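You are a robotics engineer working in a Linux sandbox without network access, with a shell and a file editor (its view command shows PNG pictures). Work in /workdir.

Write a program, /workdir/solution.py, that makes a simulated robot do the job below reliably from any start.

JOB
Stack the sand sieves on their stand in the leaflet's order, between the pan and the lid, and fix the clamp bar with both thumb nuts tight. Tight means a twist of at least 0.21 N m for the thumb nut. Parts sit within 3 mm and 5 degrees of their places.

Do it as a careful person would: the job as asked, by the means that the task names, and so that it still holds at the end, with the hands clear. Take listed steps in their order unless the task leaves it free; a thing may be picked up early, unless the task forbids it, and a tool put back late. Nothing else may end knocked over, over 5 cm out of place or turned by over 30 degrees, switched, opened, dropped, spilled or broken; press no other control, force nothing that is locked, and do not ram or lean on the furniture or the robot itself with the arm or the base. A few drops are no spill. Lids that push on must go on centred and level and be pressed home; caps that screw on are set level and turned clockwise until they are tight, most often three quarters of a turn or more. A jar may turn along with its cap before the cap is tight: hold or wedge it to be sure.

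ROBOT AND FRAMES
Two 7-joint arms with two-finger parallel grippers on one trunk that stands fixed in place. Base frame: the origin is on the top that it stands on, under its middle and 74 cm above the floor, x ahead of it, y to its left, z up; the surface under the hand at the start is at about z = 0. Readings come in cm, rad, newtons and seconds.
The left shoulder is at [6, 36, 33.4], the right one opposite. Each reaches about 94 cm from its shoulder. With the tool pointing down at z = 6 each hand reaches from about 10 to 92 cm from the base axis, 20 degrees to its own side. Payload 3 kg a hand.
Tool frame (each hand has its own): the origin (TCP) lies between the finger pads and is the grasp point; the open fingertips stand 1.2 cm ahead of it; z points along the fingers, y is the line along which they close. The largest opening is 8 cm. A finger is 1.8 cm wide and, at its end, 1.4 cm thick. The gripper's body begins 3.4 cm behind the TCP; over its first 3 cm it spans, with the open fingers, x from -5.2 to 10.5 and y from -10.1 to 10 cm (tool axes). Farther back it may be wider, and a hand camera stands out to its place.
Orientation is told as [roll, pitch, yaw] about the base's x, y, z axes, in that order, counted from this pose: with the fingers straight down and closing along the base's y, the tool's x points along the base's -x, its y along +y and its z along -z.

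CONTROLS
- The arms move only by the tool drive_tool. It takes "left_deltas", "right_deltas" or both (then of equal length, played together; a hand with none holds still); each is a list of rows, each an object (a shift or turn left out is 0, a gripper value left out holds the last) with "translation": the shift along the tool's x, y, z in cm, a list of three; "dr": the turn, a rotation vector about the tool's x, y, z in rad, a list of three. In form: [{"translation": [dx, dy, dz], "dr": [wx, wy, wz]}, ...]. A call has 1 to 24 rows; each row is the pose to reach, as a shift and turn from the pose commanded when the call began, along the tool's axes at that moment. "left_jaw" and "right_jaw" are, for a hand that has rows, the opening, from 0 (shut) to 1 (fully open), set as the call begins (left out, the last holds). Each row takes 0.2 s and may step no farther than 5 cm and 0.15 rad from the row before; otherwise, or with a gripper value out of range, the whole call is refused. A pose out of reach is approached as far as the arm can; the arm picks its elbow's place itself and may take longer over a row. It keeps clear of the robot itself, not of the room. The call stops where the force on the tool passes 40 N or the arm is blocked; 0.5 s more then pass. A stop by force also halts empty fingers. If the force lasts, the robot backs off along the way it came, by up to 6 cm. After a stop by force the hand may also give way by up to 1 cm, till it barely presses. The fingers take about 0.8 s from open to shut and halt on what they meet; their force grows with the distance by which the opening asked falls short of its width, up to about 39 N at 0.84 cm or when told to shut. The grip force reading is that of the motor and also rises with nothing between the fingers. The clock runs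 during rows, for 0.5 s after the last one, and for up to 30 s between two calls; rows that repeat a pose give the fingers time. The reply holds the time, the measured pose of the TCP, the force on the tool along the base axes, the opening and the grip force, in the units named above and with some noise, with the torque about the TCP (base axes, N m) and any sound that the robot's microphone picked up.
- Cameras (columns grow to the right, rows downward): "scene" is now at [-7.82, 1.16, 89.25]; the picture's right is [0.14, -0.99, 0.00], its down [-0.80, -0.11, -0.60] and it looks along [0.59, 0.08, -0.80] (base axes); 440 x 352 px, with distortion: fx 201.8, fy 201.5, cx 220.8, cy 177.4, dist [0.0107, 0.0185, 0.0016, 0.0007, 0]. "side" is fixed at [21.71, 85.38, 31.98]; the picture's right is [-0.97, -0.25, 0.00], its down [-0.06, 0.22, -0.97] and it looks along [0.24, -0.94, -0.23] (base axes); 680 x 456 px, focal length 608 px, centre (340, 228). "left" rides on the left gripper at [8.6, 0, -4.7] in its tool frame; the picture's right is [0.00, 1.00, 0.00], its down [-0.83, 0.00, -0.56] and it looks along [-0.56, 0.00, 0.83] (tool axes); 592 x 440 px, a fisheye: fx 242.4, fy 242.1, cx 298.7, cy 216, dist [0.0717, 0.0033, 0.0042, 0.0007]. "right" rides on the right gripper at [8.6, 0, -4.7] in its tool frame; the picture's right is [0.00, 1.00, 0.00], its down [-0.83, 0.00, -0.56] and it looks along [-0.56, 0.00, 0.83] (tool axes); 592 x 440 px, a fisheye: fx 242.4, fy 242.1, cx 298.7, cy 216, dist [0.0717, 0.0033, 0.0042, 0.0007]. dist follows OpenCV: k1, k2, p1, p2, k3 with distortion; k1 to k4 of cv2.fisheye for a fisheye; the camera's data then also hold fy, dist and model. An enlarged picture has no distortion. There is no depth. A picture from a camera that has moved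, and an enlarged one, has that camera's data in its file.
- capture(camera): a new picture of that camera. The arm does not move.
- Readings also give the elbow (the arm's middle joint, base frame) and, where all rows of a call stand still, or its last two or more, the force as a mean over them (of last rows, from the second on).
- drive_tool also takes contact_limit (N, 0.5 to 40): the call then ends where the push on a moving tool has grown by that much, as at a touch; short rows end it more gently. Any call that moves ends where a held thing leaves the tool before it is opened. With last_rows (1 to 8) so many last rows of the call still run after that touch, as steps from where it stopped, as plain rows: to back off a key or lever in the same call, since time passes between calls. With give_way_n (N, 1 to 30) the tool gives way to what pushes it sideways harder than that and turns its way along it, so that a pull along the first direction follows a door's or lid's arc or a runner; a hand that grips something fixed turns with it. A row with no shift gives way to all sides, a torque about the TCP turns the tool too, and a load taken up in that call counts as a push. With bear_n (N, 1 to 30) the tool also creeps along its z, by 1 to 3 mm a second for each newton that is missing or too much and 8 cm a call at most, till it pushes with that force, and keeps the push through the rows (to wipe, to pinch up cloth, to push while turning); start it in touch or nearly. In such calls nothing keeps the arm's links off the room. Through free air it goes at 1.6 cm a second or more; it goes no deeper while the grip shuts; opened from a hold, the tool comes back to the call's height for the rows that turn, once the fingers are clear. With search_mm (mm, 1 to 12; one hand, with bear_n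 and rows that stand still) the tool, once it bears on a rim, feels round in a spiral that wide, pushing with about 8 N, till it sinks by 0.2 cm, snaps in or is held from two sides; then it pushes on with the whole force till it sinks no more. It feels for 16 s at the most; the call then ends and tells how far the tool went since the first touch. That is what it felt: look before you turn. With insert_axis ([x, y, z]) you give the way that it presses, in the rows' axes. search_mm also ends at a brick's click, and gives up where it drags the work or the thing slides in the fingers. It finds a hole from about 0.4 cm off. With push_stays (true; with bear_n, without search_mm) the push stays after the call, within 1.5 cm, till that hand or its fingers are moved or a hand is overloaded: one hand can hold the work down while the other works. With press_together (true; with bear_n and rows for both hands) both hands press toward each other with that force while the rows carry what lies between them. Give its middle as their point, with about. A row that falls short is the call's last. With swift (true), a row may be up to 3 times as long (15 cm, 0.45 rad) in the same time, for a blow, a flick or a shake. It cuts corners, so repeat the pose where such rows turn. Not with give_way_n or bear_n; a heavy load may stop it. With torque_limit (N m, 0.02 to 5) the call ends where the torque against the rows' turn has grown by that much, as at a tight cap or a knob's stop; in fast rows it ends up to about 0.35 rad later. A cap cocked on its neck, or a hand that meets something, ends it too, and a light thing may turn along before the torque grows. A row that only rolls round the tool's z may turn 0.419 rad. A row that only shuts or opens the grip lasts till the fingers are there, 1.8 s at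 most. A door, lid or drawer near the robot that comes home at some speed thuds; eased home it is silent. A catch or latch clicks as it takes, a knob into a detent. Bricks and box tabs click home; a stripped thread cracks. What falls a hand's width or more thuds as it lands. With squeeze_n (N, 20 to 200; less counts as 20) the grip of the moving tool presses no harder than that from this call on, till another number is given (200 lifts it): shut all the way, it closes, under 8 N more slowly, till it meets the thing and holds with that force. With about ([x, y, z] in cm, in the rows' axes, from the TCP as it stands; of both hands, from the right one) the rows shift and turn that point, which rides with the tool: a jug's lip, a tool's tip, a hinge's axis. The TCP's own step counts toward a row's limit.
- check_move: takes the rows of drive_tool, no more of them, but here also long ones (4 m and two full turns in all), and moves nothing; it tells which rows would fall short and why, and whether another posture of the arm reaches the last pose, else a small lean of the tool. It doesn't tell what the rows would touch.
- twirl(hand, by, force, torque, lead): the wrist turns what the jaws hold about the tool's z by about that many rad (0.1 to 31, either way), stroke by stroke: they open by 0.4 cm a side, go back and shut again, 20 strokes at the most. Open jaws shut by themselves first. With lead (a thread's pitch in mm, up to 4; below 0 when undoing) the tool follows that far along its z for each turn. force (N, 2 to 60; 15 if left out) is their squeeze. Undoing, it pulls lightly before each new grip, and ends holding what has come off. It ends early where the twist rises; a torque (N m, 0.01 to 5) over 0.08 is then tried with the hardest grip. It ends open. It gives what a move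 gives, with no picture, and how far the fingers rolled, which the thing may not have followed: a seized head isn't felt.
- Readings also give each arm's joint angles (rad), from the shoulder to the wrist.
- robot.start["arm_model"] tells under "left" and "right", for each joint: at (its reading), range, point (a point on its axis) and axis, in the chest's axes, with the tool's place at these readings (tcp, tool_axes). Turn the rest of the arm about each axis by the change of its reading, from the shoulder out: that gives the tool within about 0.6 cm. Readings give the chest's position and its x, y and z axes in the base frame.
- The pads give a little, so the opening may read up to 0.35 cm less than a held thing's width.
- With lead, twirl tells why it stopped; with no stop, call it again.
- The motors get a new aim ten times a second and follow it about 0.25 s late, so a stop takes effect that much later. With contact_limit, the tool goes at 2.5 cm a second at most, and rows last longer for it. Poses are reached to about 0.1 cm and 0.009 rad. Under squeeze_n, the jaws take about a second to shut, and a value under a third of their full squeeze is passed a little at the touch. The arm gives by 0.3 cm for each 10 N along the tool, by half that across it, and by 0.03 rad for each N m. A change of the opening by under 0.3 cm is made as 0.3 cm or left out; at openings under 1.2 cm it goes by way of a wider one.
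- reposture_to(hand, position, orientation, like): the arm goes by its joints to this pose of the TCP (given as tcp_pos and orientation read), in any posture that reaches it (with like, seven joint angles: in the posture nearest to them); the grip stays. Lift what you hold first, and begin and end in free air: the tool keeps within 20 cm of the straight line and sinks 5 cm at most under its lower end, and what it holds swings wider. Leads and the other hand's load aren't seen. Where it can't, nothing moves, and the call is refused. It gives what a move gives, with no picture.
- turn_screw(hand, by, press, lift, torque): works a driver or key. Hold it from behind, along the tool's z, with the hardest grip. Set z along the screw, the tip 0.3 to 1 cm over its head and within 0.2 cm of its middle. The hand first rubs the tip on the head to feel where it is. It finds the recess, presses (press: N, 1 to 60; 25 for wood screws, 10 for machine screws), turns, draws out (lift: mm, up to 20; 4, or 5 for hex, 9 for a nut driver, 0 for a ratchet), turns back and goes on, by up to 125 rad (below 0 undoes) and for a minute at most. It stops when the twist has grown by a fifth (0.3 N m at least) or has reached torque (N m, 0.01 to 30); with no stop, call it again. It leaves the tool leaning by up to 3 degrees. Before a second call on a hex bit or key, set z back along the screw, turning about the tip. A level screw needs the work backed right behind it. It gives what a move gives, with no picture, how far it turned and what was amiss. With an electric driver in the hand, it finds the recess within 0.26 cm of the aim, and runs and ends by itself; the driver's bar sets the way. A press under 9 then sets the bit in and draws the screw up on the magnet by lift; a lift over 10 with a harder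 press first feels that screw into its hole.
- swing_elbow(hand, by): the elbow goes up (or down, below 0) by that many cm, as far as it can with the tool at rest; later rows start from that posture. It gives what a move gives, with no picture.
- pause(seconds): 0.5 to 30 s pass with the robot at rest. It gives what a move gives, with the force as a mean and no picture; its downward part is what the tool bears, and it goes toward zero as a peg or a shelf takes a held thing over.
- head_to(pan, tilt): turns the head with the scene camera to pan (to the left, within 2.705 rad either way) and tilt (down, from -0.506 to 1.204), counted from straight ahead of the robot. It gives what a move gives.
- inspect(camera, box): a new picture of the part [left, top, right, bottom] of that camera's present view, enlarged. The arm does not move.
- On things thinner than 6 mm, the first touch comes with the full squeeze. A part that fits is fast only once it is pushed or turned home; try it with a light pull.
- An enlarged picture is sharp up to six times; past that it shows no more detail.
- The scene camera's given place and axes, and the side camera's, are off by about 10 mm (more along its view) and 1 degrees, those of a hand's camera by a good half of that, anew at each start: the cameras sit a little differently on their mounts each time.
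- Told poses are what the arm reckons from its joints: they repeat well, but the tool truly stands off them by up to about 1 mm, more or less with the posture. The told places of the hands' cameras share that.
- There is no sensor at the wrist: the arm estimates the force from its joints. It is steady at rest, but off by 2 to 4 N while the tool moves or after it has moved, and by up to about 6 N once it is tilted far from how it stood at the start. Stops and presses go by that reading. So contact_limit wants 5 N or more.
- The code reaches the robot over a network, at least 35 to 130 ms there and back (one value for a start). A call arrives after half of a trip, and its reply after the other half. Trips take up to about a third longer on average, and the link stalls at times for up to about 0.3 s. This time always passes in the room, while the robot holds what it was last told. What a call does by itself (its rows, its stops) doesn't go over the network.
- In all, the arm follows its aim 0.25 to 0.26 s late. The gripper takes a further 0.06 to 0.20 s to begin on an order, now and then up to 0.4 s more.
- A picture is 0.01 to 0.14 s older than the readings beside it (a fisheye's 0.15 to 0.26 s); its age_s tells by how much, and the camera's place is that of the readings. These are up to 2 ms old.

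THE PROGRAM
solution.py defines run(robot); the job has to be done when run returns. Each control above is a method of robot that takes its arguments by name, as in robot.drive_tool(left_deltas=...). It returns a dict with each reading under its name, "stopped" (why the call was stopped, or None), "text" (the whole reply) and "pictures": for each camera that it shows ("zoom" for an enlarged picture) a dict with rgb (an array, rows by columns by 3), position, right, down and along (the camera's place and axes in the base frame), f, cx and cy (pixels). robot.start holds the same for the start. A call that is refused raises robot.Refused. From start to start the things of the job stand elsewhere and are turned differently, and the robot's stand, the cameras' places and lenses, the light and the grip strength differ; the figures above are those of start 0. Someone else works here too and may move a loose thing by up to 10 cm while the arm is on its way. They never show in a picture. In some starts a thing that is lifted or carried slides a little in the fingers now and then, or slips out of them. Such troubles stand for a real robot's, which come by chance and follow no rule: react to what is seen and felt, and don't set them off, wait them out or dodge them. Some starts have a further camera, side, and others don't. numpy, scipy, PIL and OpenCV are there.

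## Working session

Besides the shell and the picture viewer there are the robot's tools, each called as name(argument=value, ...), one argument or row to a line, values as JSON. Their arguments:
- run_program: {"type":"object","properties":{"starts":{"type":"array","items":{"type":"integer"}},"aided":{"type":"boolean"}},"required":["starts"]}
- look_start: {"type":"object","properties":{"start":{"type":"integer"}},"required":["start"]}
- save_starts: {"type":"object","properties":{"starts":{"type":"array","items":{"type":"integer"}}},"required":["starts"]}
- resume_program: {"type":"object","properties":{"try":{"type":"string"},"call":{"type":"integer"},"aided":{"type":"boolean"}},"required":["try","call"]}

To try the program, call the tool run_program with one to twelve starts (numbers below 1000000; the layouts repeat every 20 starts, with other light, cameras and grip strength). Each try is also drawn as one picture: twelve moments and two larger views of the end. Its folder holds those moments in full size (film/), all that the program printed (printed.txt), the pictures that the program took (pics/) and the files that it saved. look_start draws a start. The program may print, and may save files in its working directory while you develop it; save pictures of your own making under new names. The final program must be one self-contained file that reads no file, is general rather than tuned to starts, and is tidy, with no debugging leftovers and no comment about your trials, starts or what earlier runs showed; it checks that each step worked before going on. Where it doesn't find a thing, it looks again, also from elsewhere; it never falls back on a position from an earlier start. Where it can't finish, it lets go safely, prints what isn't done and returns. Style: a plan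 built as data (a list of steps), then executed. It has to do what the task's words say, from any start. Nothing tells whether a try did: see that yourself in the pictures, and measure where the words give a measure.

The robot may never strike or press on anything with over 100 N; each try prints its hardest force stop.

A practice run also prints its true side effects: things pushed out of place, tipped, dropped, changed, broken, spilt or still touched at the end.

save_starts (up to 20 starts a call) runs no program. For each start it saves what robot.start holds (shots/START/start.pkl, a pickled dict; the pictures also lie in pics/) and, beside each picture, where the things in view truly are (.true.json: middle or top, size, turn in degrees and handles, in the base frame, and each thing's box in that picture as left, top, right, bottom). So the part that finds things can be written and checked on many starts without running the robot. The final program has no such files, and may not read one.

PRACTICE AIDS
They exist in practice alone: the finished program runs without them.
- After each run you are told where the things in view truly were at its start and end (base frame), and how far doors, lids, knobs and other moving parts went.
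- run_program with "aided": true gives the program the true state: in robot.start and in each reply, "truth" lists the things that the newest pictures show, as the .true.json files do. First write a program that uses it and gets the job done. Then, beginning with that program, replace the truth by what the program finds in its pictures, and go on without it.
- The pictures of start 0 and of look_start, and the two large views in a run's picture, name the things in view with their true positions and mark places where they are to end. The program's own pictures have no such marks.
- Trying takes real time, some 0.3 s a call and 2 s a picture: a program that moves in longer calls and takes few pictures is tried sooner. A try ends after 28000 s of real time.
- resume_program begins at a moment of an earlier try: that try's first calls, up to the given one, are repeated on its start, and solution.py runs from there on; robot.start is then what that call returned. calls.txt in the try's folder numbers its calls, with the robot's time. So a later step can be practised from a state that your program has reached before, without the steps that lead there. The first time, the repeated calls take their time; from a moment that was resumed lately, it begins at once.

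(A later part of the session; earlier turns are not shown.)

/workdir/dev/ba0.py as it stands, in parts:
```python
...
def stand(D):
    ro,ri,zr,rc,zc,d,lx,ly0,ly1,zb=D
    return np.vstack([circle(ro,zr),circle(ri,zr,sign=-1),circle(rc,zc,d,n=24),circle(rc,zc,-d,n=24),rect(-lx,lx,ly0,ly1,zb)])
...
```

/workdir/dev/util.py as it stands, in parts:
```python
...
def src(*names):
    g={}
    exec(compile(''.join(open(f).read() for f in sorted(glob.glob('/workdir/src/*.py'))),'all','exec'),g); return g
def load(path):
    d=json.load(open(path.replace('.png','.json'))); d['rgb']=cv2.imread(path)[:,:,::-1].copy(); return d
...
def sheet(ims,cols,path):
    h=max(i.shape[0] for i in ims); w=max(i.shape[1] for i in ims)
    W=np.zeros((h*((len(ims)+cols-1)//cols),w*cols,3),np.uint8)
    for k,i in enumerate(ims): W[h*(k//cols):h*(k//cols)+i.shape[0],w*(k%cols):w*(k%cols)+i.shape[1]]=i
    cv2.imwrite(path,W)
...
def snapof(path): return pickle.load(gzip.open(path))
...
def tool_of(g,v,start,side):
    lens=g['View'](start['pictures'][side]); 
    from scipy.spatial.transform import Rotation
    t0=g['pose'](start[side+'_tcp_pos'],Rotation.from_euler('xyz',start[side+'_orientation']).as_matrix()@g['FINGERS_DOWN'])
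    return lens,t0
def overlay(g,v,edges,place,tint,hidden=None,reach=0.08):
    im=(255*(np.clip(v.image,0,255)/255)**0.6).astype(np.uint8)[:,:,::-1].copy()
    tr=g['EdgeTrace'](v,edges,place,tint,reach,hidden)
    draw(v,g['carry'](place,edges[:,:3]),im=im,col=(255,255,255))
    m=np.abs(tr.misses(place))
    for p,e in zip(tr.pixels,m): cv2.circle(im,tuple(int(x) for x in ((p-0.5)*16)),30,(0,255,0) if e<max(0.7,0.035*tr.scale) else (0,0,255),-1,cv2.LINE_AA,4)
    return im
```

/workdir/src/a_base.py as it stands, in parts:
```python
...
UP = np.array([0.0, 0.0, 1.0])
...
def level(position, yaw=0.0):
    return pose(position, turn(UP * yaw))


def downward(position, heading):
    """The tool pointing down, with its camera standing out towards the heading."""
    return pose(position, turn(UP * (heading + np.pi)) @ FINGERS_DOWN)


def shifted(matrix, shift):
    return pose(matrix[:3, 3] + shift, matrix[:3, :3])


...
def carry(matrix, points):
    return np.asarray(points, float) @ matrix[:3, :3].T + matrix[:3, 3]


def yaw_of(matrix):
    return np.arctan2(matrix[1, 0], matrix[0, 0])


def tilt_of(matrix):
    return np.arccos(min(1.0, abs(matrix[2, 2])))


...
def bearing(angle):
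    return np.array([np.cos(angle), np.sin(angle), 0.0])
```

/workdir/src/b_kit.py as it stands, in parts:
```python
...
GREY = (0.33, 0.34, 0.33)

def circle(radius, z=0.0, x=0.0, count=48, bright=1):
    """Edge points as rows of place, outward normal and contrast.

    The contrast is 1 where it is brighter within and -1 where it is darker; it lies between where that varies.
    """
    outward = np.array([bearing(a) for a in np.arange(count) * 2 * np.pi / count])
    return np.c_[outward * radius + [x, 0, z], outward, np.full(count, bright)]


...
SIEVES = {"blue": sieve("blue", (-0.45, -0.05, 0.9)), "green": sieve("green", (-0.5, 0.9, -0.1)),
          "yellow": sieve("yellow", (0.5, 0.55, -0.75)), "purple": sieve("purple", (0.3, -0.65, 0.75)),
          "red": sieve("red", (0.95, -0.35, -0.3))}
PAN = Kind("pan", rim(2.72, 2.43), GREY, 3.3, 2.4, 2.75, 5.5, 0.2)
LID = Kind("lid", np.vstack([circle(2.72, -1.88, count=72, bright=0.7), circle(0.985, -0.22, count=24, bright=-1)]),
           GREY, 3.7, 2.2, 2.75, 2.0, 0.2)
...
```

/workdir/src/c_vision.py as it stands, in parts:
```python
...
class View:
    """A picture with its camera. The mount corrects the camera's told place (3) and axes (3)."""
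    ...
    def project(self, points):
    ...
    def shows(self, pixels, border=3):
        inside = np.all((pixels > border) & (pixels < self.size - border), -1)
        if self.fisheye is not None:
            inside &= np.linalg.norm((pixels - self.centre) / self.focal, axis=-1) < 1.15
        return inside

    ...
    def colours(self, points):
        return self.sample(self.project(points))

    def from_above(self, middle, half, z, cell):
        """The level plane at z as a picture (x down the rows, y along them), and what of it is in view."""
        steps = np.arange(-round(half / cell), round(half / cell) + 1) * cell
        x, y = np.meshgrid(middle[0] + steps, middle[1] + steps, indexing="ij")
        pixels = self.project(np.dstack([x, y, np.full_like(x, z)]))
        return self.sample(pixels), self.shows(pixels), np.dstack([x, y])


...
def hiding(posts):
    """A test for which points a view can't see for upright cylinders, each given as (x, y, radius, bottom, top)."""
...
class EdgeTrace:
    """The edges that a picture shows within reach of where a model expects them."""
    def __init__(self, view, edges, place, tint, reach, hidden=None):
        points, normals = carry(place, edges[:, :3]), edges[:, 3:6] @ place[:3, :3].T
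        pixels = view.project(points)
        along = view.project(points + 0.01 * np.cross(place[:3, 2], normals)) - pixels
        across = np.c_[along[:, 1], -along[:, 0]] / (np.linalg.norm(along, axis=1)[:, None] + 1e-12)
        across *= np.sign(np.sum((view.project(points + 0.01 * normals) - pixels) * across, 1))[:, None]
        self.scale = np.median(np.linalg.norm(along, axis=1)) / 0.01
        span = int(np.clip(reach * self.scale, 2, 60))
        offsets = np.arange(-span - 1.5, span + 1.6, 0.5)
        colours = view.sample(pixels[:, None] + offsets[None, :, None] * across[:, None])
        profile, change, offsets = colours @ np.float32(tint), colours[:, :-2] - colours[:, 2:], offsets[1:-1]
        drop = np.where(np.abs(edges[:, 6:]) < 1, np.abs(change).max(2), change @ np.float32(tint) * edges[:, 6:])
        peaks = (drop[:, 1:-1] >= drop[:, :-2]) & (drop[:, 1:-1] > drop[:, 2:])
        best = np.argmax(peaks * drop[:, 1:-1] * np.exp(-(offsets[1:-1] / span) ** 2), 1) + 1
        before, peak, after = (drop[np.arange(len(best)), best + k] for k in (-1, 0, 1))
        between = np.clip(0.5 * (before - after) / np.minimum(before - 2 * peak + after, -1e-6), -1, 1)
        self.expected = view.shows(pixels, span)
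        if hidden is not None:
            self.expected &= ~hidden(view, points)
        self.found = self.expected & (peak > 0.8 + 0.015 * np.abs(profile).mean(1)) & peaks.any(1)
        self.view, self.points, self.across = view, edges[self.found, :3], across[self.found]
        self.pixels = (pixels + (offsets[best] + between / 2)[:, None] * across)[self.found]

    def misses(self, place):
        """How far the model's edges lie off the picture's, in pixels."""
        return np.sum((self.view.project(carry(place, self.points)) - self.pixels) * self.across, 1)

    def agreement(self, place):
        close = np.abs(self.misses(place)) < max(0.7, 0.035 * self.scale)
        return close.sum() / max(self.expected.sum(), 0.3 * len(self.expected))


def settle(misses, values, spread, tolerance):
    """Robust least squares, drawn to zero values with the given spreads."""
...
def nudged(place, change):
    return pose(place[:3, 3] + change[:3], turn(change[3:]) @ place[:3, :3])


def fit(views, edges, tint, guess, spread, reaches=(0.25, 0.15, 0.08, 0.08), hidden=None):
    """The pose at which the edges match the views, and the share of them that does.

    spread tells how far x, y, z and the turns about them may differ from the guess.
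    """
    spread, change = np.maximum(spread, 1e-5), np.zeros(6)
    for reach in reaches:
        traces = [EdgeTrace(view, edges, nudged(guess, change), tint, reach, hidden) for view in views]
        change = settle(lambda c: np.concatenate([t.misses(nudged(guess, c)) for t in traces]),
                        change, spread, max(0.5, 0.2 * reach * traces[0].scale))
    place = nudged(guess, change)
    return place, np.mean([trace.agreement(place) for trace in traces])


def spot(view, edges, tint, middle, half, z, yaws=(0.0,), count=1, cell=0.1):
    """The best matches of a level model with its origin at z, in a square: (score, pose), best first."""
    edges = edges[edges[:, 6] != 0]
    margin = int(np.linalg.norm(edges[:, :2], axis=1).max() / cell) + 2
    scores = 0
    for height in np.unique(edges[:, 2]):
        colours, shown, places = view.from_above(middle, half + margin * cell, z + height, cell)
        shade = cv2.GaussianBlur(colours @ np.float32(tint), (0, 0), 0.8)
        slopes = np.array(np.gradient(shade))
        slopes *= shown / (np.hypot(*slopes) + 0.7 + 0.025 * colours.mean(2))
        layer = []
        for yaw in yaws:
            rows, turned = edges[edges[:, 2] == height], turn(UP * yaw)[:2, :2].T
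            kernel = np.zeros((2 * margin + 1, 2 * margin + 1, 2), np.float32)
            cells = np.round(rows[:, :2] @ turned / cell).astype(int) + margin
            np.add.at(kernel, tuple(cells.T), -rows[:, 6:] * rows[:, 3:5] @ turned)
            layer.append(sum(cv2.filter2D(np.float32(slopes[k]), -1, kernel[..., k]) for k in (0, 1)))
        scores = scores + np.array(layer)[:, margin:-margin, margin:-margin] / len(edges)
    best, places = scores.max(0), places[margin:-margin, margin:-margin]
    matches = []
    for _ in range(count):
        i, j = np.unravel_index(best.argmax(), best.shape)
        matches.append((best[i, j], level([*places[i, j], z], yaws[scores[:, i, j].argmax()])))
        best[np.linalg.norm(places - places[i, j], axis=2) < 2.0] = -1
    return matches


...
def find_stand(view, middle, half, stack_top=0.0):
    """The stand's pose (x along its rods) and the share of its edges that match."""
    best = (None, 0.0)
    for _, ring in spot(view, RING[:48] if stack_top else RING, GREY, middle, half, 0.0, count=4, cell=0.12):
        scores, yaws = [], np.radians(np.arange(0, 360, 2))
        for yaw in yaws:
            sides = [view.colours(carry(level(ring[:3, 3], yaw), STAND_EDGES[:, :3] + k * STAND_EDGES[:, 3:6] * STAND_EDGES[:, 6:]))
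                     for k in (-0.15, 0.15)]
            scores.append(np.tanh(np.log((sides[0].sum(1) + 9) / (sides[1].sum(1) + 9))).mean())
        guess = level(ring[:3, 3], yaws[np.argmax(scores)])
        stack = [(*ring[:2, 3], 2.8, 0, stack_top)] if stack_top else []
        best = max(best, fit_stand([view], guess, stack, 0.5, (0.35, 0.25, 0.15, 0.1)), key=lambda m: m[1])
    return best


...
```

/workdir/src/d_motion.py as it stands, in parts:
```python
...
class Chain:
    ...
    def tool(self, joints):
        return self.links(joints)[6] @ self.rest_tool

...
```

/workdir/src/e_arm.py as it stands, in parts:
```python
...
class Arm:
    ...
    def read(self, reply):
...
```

View /workdir/view/m.png

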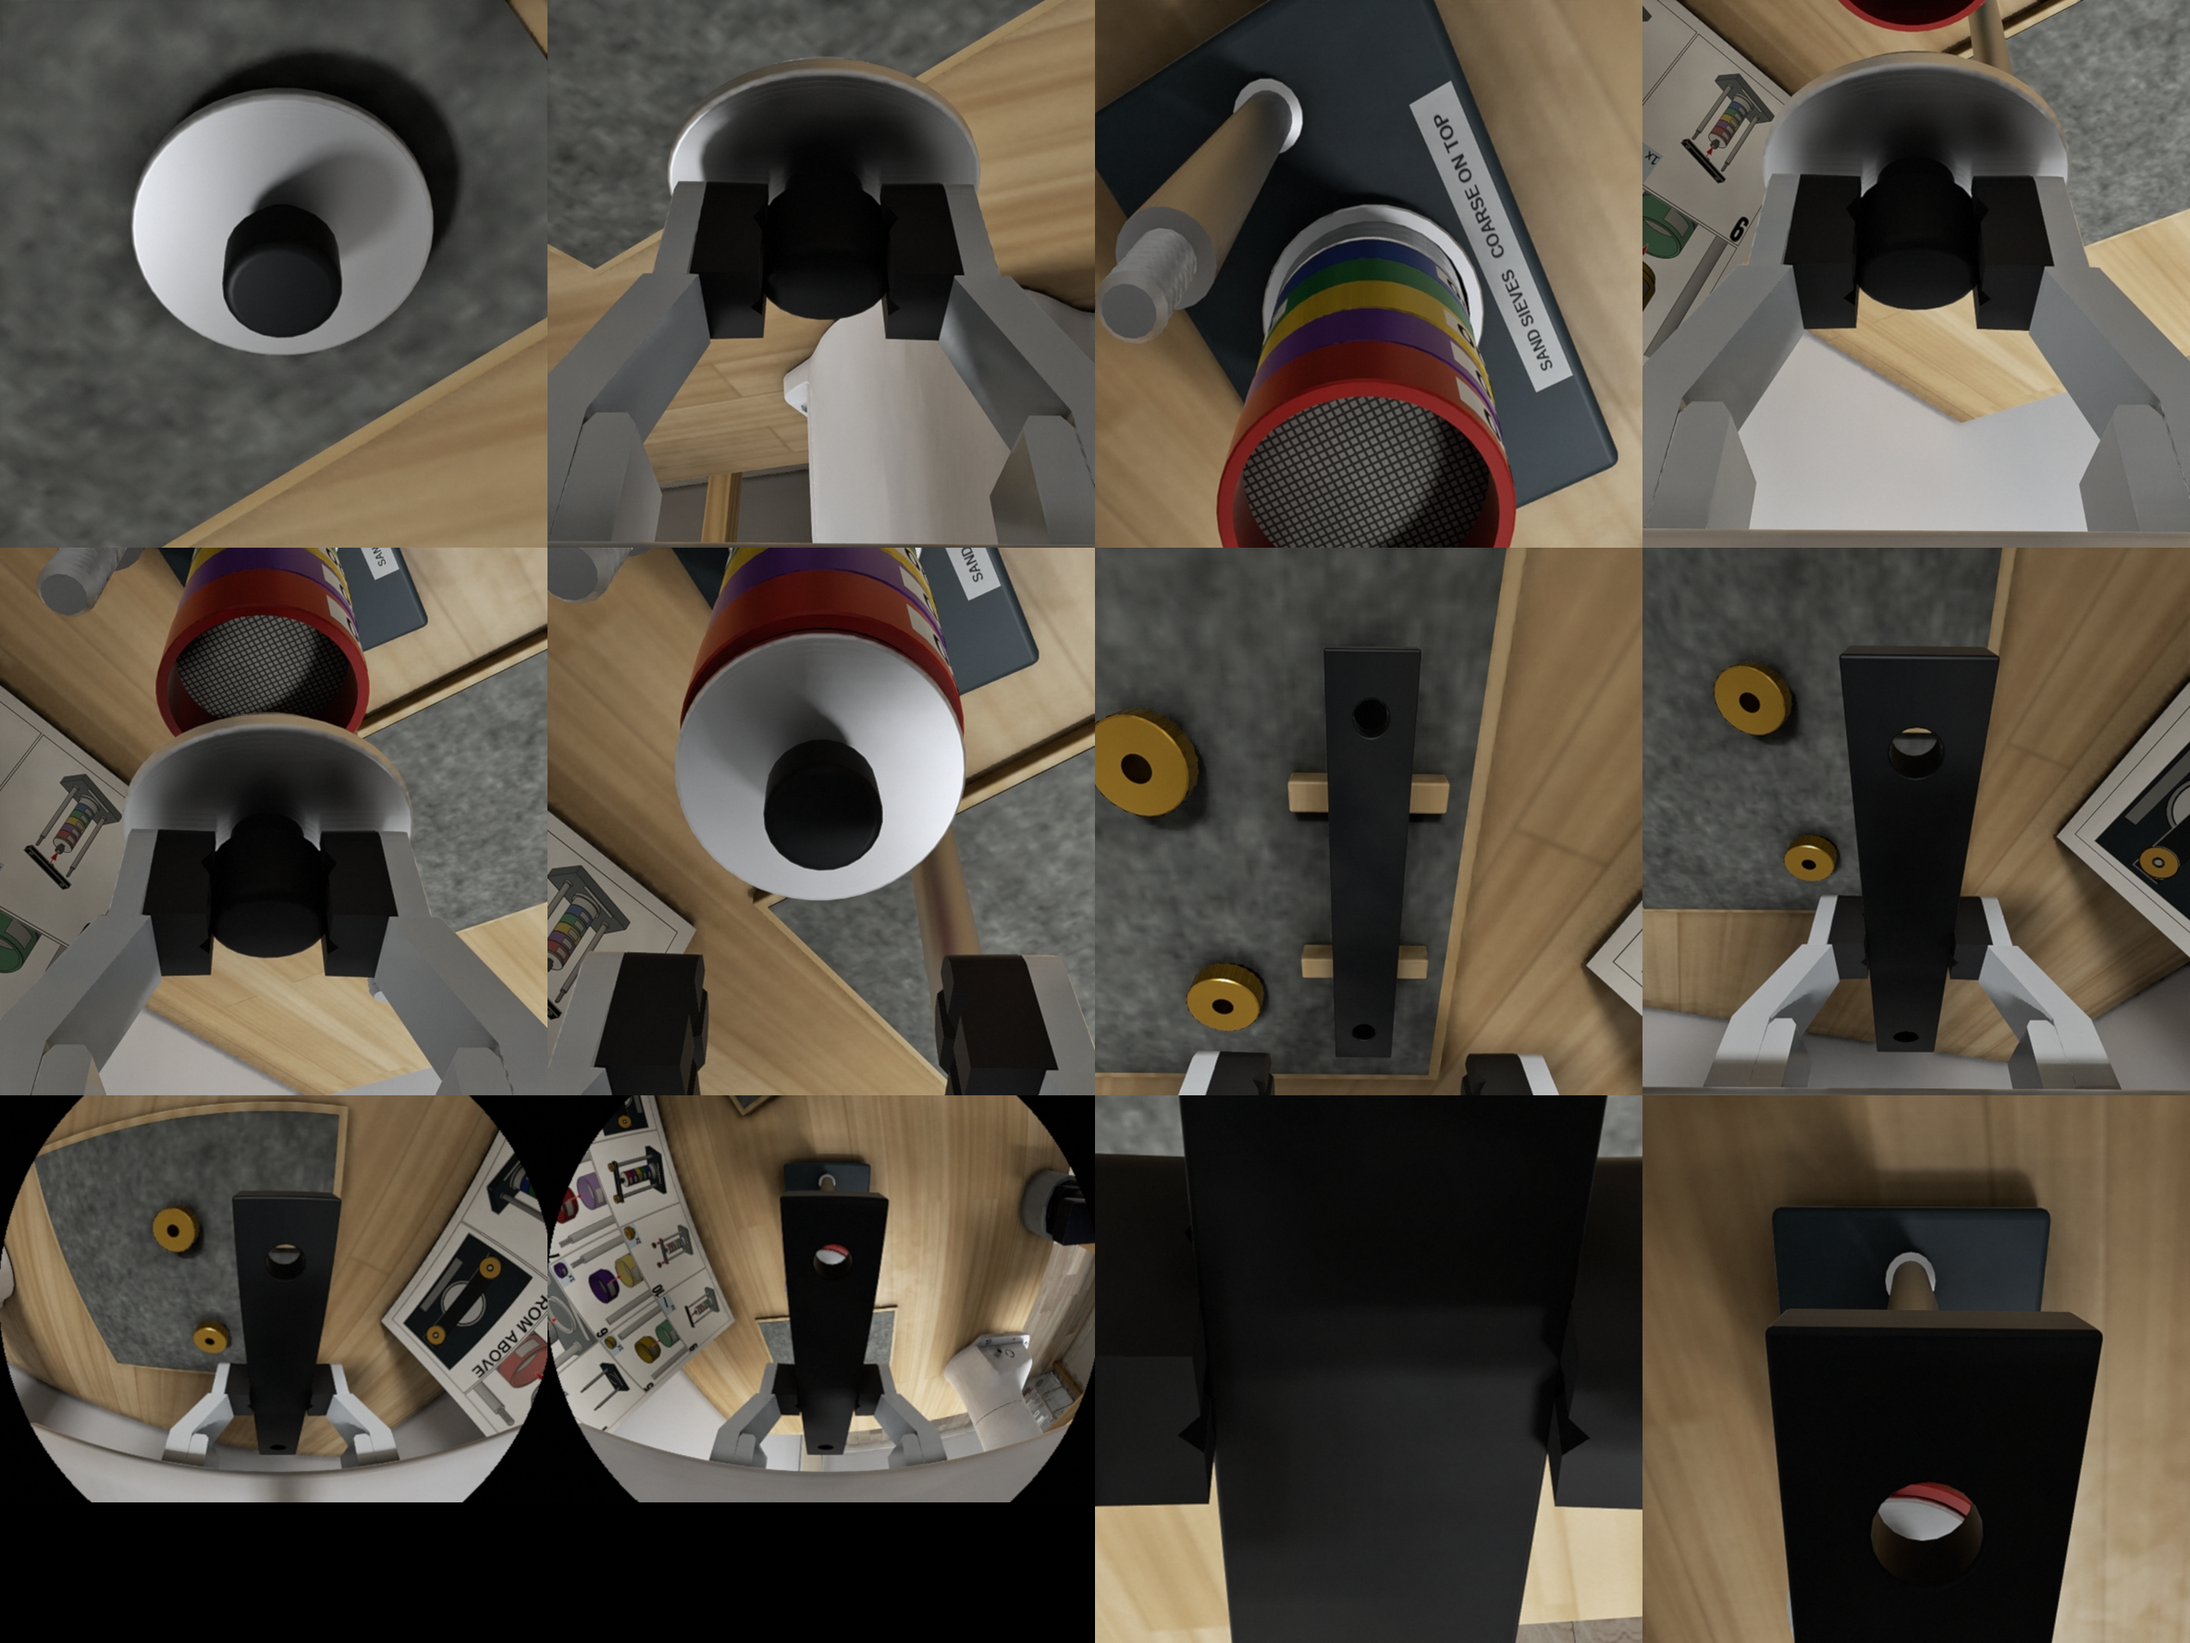

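```bash
cd /workdir && cat > dev/t_geo.py <<'E'
sys=__import__('sys'); sys.path.insert(0,'dev')
from util import *
G=src(); globals().update(G)
S=snapof('runs/020_start0/snap_lid.pkl.gz'); m=S['arms'][1][0]; stand=S['room'][1]
print(stand[:3,3],np.degrees(yaw_of(stand)),m)
ims=[]
for n,g in ((312,level([31.6,-37.59,10.66])),(325,level([34.72,1.15,20.66]))):
    v=View(load(f'runs/020_start0/pics/{n}_zoom.png'),m)
    tw=v.camera[:3,3]-g[:3,3]; h=np.arctan2(tw[1],tw[0]); tool=downward(g[:3,3]-[0,0,.2],h)
    tips=carry(tool,[[0,s*(1.86/2+0.9),1.2] for s in(-1,1)]); posts=[(x,y,1.2,z,z+5) for x,y,z in tips]+[(*g[:2,3],0.9,g[2,3]-2,g[2,3]-0.5)]
    p,a=fit([v],LID.edges,GREY,g,np.array([.5,.5,.5,.03,.03,0]),(0.12,0.1,0.08),hiding(posts)); print(a,(p-g)[:3,3],np.degrees(tilt_of(p)))
    A=h+np.radians(np.arange(-75,75,0.25)); Z=np.arange(-1.4,-2.9,-0.005)
    W=np.array([carry(p,[[2.72*np.cos(a),2.72*np.sin(a),z] for a in A]) for z in Z])
    im=(255*(np.clip(v.colours(W),0,255)/255)**0.7).astype(np.uint8)[:,:,::-1].copy()
    for z in np.arange(-1.5,-2.9,-0.1):
        r=int(round((z+1.4)/-0.005)); cv2.line(im,(0,r),(15,r),(0,0,255)); cv2.line(im,(295,r),(305,r),(0,0,255)); cv2.putText(im,'%.1f'%z,(17,r+4),0,0.35,(0,0,255))
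    ims.append(im)
v=View(load('runs/020_start0/pics/320_zoom.png'),m)
for s in (-1,1):
  c=carry(stand,[6*s,0,19.2])
  if v.shows(v.project(c)):
    for z,half in((19.2,0.8),(16.8,1.0)):
        col,_,_=v.from_above(c[:2],half,z,half/150); im=(255*(np.clip(col,0,255)/255)**0.7).astype(np.uint8)[:,:,::-1].copy()
        for r in ((0.3,0.4) if z>19 else (0.7,)): cv2.circle(im,(150,150),int(r/half*150),(0,0,255))
        ims.append(im)
sheet(ims,2,'view/m.png')
E
python3 dev/t_geo.py
```

```text
[34.75  1.34  0.  ] -99.51329868273592 [-0.14  0.35 -0.09  0.01 -0.   -0.01]
0.7555555555555555 [ 0.04 -0.09  0.09] 3.0212893891791
0.7555555555555555 [-0.1  -0.01  0.1 ] 2.937893879271658
```

View /workdir/view/m.png

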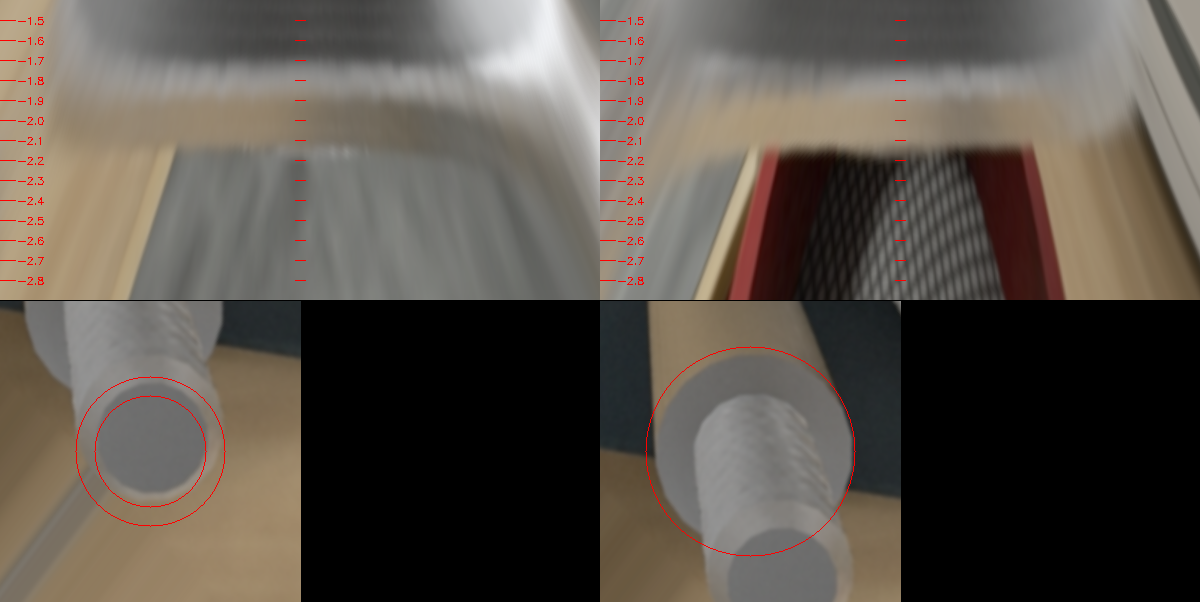

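```bash
cd /workdir && python3 - <<'E'
p='src/b_kit.py'; s=open(p).read()
old=s[s.index('def circle'):s.index('def rim')]
new='''def circle(radius, z=0.0, x=0.0, count=48, bright=1, on_wall=False):
    """Edge points as rows of place, outward normal, contrast and whether they show from outside only.

    The contrast is 1 where it is brighter within and -1 where it is darker; it lies between where that varies.
    """
    outward = np.array([bearing(a) for a in np.arange(count) * 2 * np.pi / count])
    return np.c_[outward * radius + [x, 0, z], outward, np.tile([bright, on_wall], (count, 1))]


def oblong(half_x, y_low, y_high, z=0.0, bright=1):
    long_sides = [[x, y, z, 0, side, 0, bright, 0] for x in np.linspace(-half_x, half_x, 26)[1:-1]
                  for y, side in ((y_low, -1), (y_high, 1))]
    ends = [[side * half_x, y, z, side, 0, 0, bright, 0] for y in np.linspace(y_low, y_high, 8)[1:-1]
            for side in (-1, 1)]
    return np.array(long_sides + ends, float)


def drum(radius, top, bottom, bevel=0.08):
    """The outer edges of a bevelled cylinder, as they show from close by."""
    return np.vstack([circle(radius - bevel, top, bright=0), circle(radius, top - bevel, bright=0, on_wall=True),
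                      circle(radius, bottom + bevel, bright=0, on_wall=True)])


'''
s=s.replace(old,new)
open(p,'w').write(s)
p='src/c_vision.py'; s=open(p).read()
s=s.replace("np.abs(edges[:, 6:]) < 1, np.abs(change).max(2), change @ np.float32(tint) * edges[:, 6:])","np.abs(edges[:, [6]]) < 1, np.abs(change).max(2), change @ np.float32(tint) * edges[:, [6]])")
s=s.replace("-rows[:, 6:] *","-rows[:, [6]] *").replace("STAND_EDGES[:, 6:]","STAND_EDGES[:, [6]]")
s=s.replace("        self.expected = view.shows(pixels, span)\n","        facing = np.sum(normals * (view.camera[:3, 3] - points), 1) > 0\n        self.expected = view.shows(pixels, span) & (facing | (edges[:, 7] == 0))\n")
open(p,'w').write(s)
E
cat > dev/t_held.py <<'E'
sys=__import__('sys'); sys.path.insert(0,'dev')
from util import *
G=src(); globals().update(G)
S=snapof('runs/020_start0/snap_lid.pkl.gz')
import re
def tool_for(v,side):
    lens,t0=tool_of(G,None,S['start'],side); off=np.linalg.inv(t0)@lens.told
    # vertical tool: heading from the zoom's right axis
    r=v.told[:3,0]; h=np.arctan2(r[1],r[0])+np.pi/2
    T=downward((0,0,0),h); return shifted(T,v.told[:3,3]-(T@off)[:3,3])
ims=[]
cases=[(18,n,k,'right') for n,k in((97,PAN),(104,PAN),(110,PAN))]+[(18,n,SIEVES[c],'left') for n,c in((132,'blue'),(139,'blue'),(175,'green'),(179,'green'),(208,'yellow'),(213,'yellow'),(243,'purple'),(252,'purple'))]+[(20,n,LID,'right') for n in(312,321,325)]+[(19,n,LID,'right') for n in(315,323)]
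for run,n,k,side in cases:
    v=View(load(f'runs/0{run}_start0/pics/{n:03d}_zoom.png'),S['arms'][side=='right'][0]); tool=tool_for(v,side)
    g=level(tool[:3,3]+UP*(k.grip_depth-0.05*(k is not LID))); w=k.grip_width-0.12
    tips=carry(tool,[[0,s*(w/2+0.9),1.2] for s in(-1,1)]); posts=[(x,y,1.2,z,z+5) for x,y,z in tips]
    if k is LID: posts+=[(*g[:2,3],0.9,g[2,3]-2,g[2,3]-0.5)]; E=np.vstack([drum(2.75,-1.8,-2.2),circle(0.985,-0.22,count=48,bright=-1)])
    else: E=np.vstack([drum(2.75,0,-2.4 if k is PAN else -2.0),circle(2.42,bright=-1)])
    out=''
    for EE,R in ((k.edges,(0.5,0.35,0.25,0.15,0.1,0.08)),(E,(0.12,0.08,0.06,0.06))):
        p,a=fit([v],EE,k.tint,g,np.array([.5,.5,.5,.1,.1,0]),R,hiding(posts)); ih=np.linalg.inv(tool)@p
        out+=f' | {a:.2f} {ih[:3,3]} {np.degrees(ih[:2,2])}'
    print(n,k.name,out); ims.append(overlay(G,v,E,p,k.tint,hiding(posts),0.06)[:450])
sheet([ims[i] for i in(0,1,4,5,8,10,11,12,13)],3,'view/m.png')
E
python3 dev/t_held.py
```

```text
97 pan  | 0.79 [-0.    0.06 -0.16] [0.61 0.17] | 0.80 [-0.    0.07 -0.19] [0.16 0.19]
104 pan  | 0.86 [-0.05  0.08 -0.13] [-0.32  0.31] | 0.80 [ 0.01  0.07 -0.16] [0.01 0.2 ]
110 pan  | 0.87 [-0.07  0.07 -0.12] [-0.3   0.22] | 0.80 [ 0.01  0.07 -0.16] [0.   0.23]
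132 blue sieve  | 0.79 [-0.01  0.04 -0.42] [ 0.36 -0.02] | 0.90 [-0.04  0.04 -0.42] [ 0.3  -0.04]
139 blue sieve  | 0.57 [ 0.14 -0.02 -0.51] [0.   1.63] | 0.86 [-0.03  0.04 -0.39] [0.09 0.05]
175 green sieve  | 0.53 [ 0.11  0.01 -0.41] [0.51 2.15] | 0.87 [-0.02  0.04 -0.32] [0.12 0.49]
179 green sieve  | 0.73 [-0.01  0.04 -0.32] [0.24 0.48] | 0.85 [-0.02  0.04 -0.32] [0.18 0.49]
208 yellow sieve  | 0.60 [-0.05  0.04 -0.38] [0.04 0.02] | 0.87 [-0.07  0.04 -0.37] [0.16 0.05]
213 yellow sieve  | 0.63 [-0.05  0.04 -0.38] [0.05 0.04] | 0.85 [-0.07  0.04 -0.37] [0.16 0.05]
243 purple sieve  | 0.81 [ 0.01  0.03 -0.36] [0.37 0.11] | 0.86 [-0.03  0.03 -0.36] [-0.01  0.02]
252 purple sieve  | 0.70 [-0.05  0.02 -0.39] [-0.15  0.19] | 0.85 [-0.06  0.02 -0.37] [0.11 0.16]
312 lid  | 0.80 [-0.03  0.08 -0.28] [-0.05 -0.18] | 0.76 [ 0.08  0.08 -0.3 ] [2.08 0.52]
321 lid  | 0.53 [ 0.53  0.04 -0.64] [0.7  5.67] | 0.72 [ 0.08  0.06 -0.33] [2.38 0.93]
325 lid  | 0.68 [ 0.37  0.06 -0.39] [7.38 1.08] | 0.76 [ 0.07  0.05 -0.32] [2.92 0.4 ]
315 lid  | 0.80 [ 0.02  0.07 -0.27] [-0.02 -0.66] | 0.63 [ 0.05 -0.05 -0.23] [ 3.29 -4.05]
323 lid  | 0.76 [ 0.11  0.16 -0.32] [-0.11  4.21] | 0.51 [ 0.04 -0.09 -0.25] [ 1.99 -4.68]
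```

View /workdir/view/m.png

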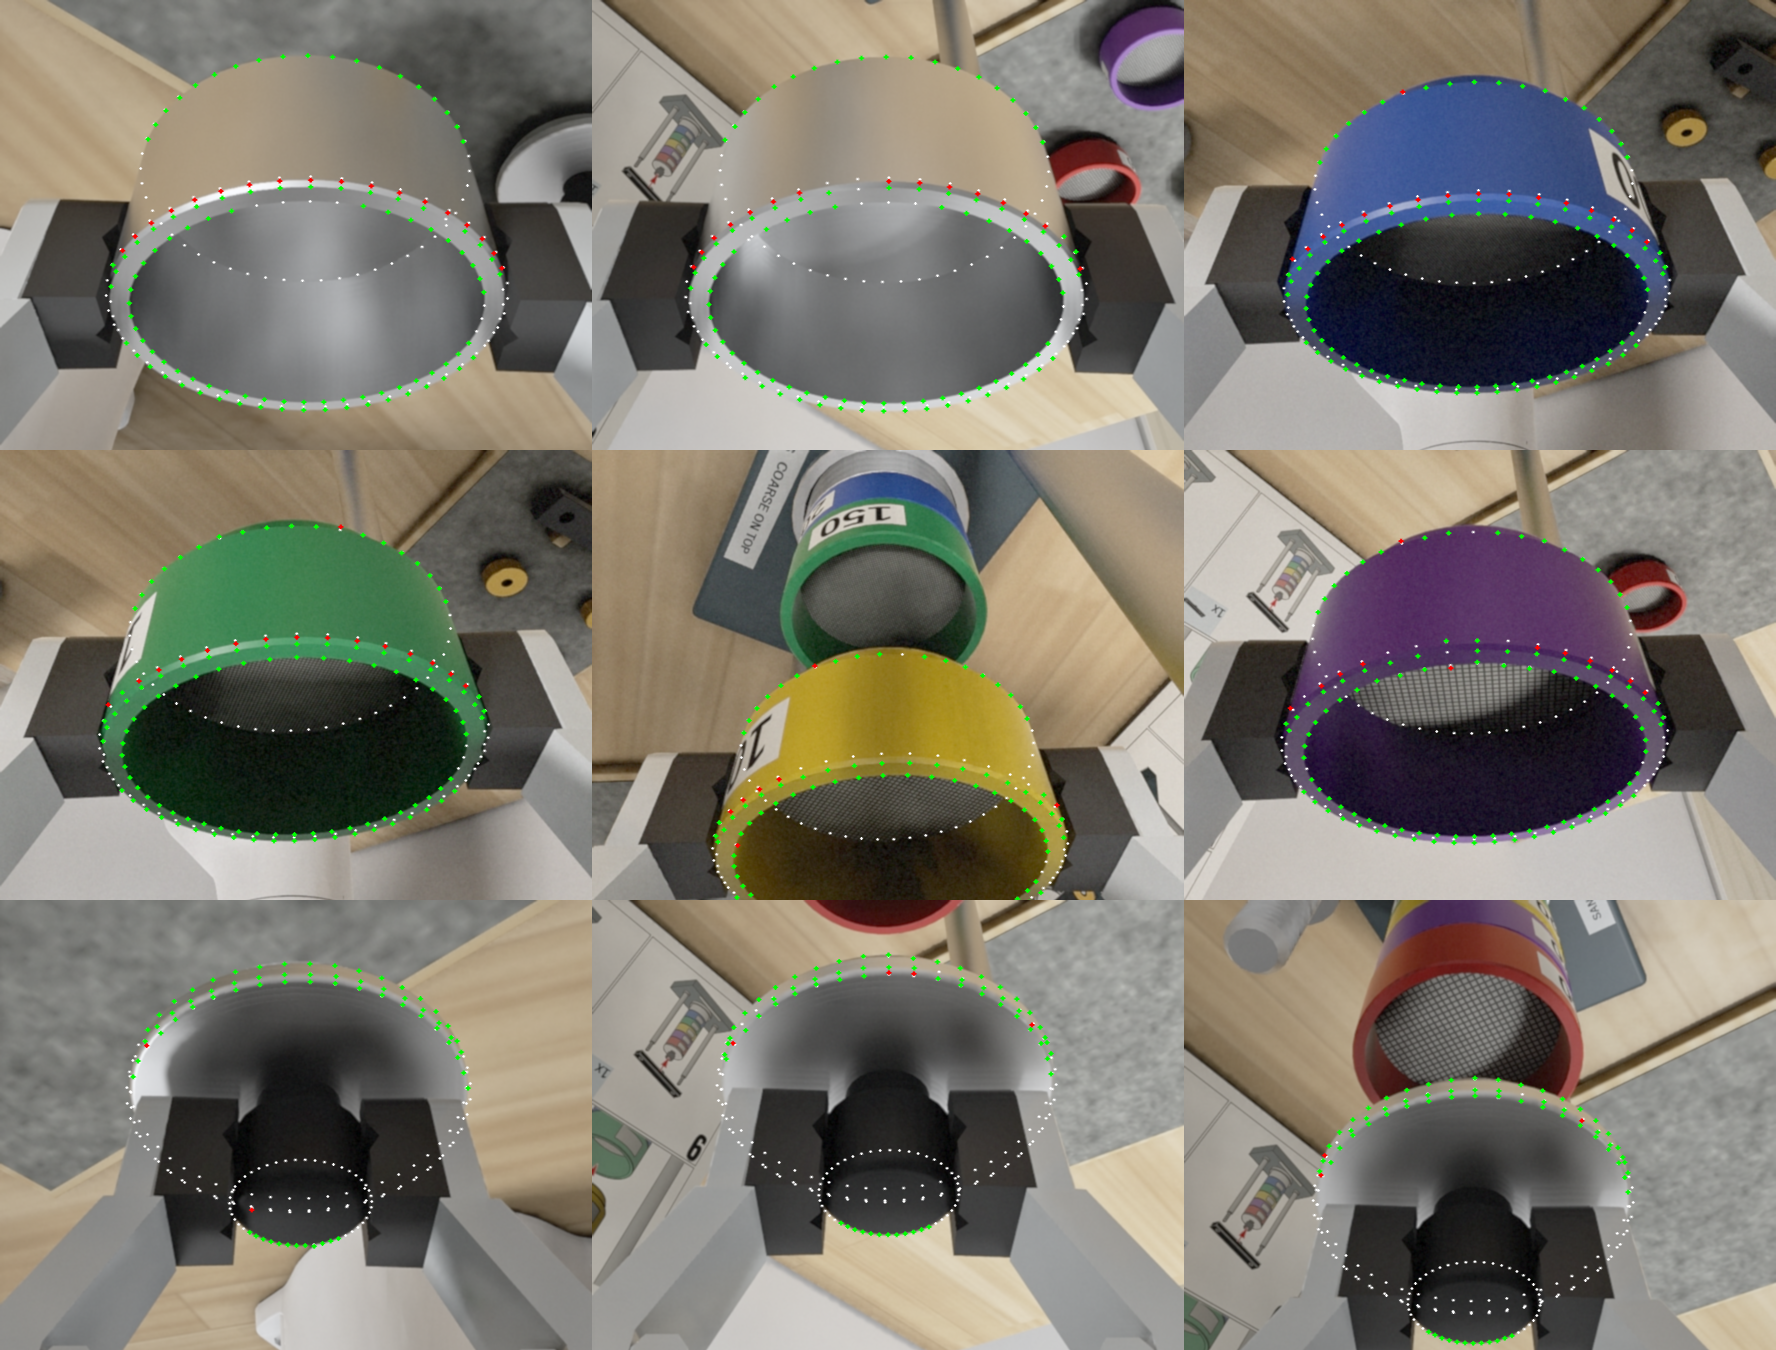

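```bash
cd /workdir && python3 - <<'E'
p='src/c_vision.py'; s=open(p).read()
old=s[s.index('def fit('):s.index('def spot')]
new='''def fit(views, edges, tint, guess, spread, reaches=(0.25, 0.15, 0.08, 0.08), hidden=None, axes=np.eye(3)):
    """The pose at which the edges match the views, and the share of them that does.

    spread tells how far the pose may differ from the guess, along and about the axes.
    """
    def moved(change):
        return nudged(guess, np.r_[axes @ change[:3], axes @ change[3:]])

    spread, change = np.maximum(spread, 1e-5), np.zeros(6)
    for reach in reaches:
        traces = [EdgeTrace(view, edges, moved(change), tint, reach, hidden) for view in views]
        change = settle(lambda c: np.concatenate([trace.misses(moved(c)) for trace in traces]),
                        change, spread, max(0.5, 0.2 * reach * traces[0].scale))
    return moved(change), np.mean([trace.agreement(moved(change)) for trace in traces])


'''
s=s.replace(old,new); open(p,'w').write(s)
s=open('dev/t_held.py').read()
s=s[:s.index("    if k is LID")]+'''    out=''
    for b,kr,kz in ((0.06,0.9,-0.03),(0.05,0.9,-0.03),(0.07,0.88,-0.02)):
        if k is LID: P=posts+[(*g[:2,3],0.85,g[2,3]-2,g[2,3]-0.5)]; E=np.vstack([drum(2.75,-1.8,-2.2,b),circle(kr,kz,count=48,bright=-1)])
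        else: P=posts; E=np.vstack([drum(2.75,0,-2.4 if k is PAN else -2.0,b),circle(2.42,bright=-1)])
        p,a=fit([v],E,k.tint,g,np.array([.5,.1,.5,.003,.1,0]),(0.12,0.08,0.06,0.06),hiding(P),tool[:3,:3]); ih=np.linalg.inv(tool)@p
        out+=f' | {a:.2f} {ih[:3,3]} {np.degrees(ih[:2,2])}'
    print(n,k.name[:4],out)
'''
open('dev/t_held.py','w').write(s)
E
python3 dev/t_held.py
```

```text
97 pan  | 0.96 [-0.03  0.07 -0.18] [-0.    0.17] | 0.96 [-0.05  0.07 -0.17] [0.03 0.17] | 0.85 [-0.02  0.07 -0.18] [0.09 0.18]
104 pan  | 0.93 [-0.02  0.07 -0.15] [-0.15  0.22] | 0.92 [-0.04  0.07 -0.14] [-0.12  0.21] | 0.81 [-0.    0.07 -0.15] [-0.04  0.19]
110 pan  | 0.94 [-0.02  0.07 -0.15] [-0.18  0.19] | 0.94 [-0.03  0.07 -0.14] [-0.17  0.19] | 0.82 [-0.    0.07 -0.15] [-0.08  0.22]
132 blue  | 0.98 [-0.07  0.04 -0.41] [ 0.17 -0.04] | 0.98 [-0.08  0.05 -0.4 ] [ 0.2  -0.02] | 0.88 [-0.05  0.04 -0.42] [ 0.23 -0.04]
139 blue  | 1.00 [-0.07  0.04 -0.38] [0.01 0.01] | 1.00 [-0.08  0.04 -0.38] [0.03 0.03] | 0.88 [-0.05  0.04 -0.39] [0.06 0.04]
175 gree  | 0.96 [-0.05  0.04 -0.31] [0.06 0.38] | 0.96 [-0.07  0.04 -0.3 ] [0.1 0.4] | 0.89 [-0.03  0.04 -0.31] [0.1  0.44]
179 gree  | 0.98 [-0.05  0.04 -0.31] [0.09 0.41] | 0.99 [-0.06  0.04 -0.3 ] [0.1 0.4] | 0.89 [-0.03  0.04 -0.31] [0.15 0.45]
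208 yell  | 0.99 [-0.1   0.04 -0.36] [0.05 0.05] | 0.98 [-0.11  0.04 -0.36] [0.08 0.06] | 0.89 [-0.08  0.04 -0.37] [0.12 0.04]
213 yell  | 0.95 [-0.1   0.04 -0.36] [0.1  0.05] | 0.94 [-0.11  0.04 -0.35] [0.1  0.02] | 0.87 [-0.08  0.04 -0.36] [0.16 0.05]
243 purp  | 0.98 [-0.06  0.04 -0.35] [-0.12  0.03] | 0.98 [-0.07  0.04 -0.35] [-0.1   0.02] | 0.89 [-0.04  0.03 -0.36] [-0.06  0.01]
252 purp  | 0.95 [-0.09  0.02 -0.36] [-0.03  0.14] | 0.98 [-0.11  0.02 -0.36] [0.02 0.11] | 0.90 [-0.07  0.02 -0.37] [0.05 0.18]
312 lid  | 0.79 [-0.07  0.08 -0.12] [0.31 0.11] | 0.76 [-0.08  0.07 -0.11] [0.12 0.09] | 0.80 [-0.06  0.08 -0.12] [0.34 0.1 ]
321 lid  | 0.78 [-0.09  0.05 -0.13] [ 1.15 -0.06] | 0.76 [-0.1   0.05 -0.13] [ 1.18 -0.06] | 0.75 [-0.08  0.05 -0.15] [0.6  0.02]
325 lid  | 0.78 [-0.09  0.04 -0.13] [ 0.79 -0.03] | 0.79 [-0.1   0.04 -0.12] [ 0.92 -0.01] | 0.76 [-0.08  0.05 -0.14] [ 0.66 -0.05]
315 lid  | 0.81 [-0.01  0.08 -0.11] [ 0.6  -0.04] | 0.74 [-0.02  0.08 -0.11] [ 0.   -0.01] | 0.78 [ 0.    0.08 -0.12] [0.22 0.03]
323 lid  | 0.77 [-0.01  0.06 -0.11] [ 0.99 -0.02] | 0.74 [-0.03  0.06 -0.1 ] [0.36 0.01] | 0.74 [-0.    0.06 -0.12] [ 0.59 -0.03]
```

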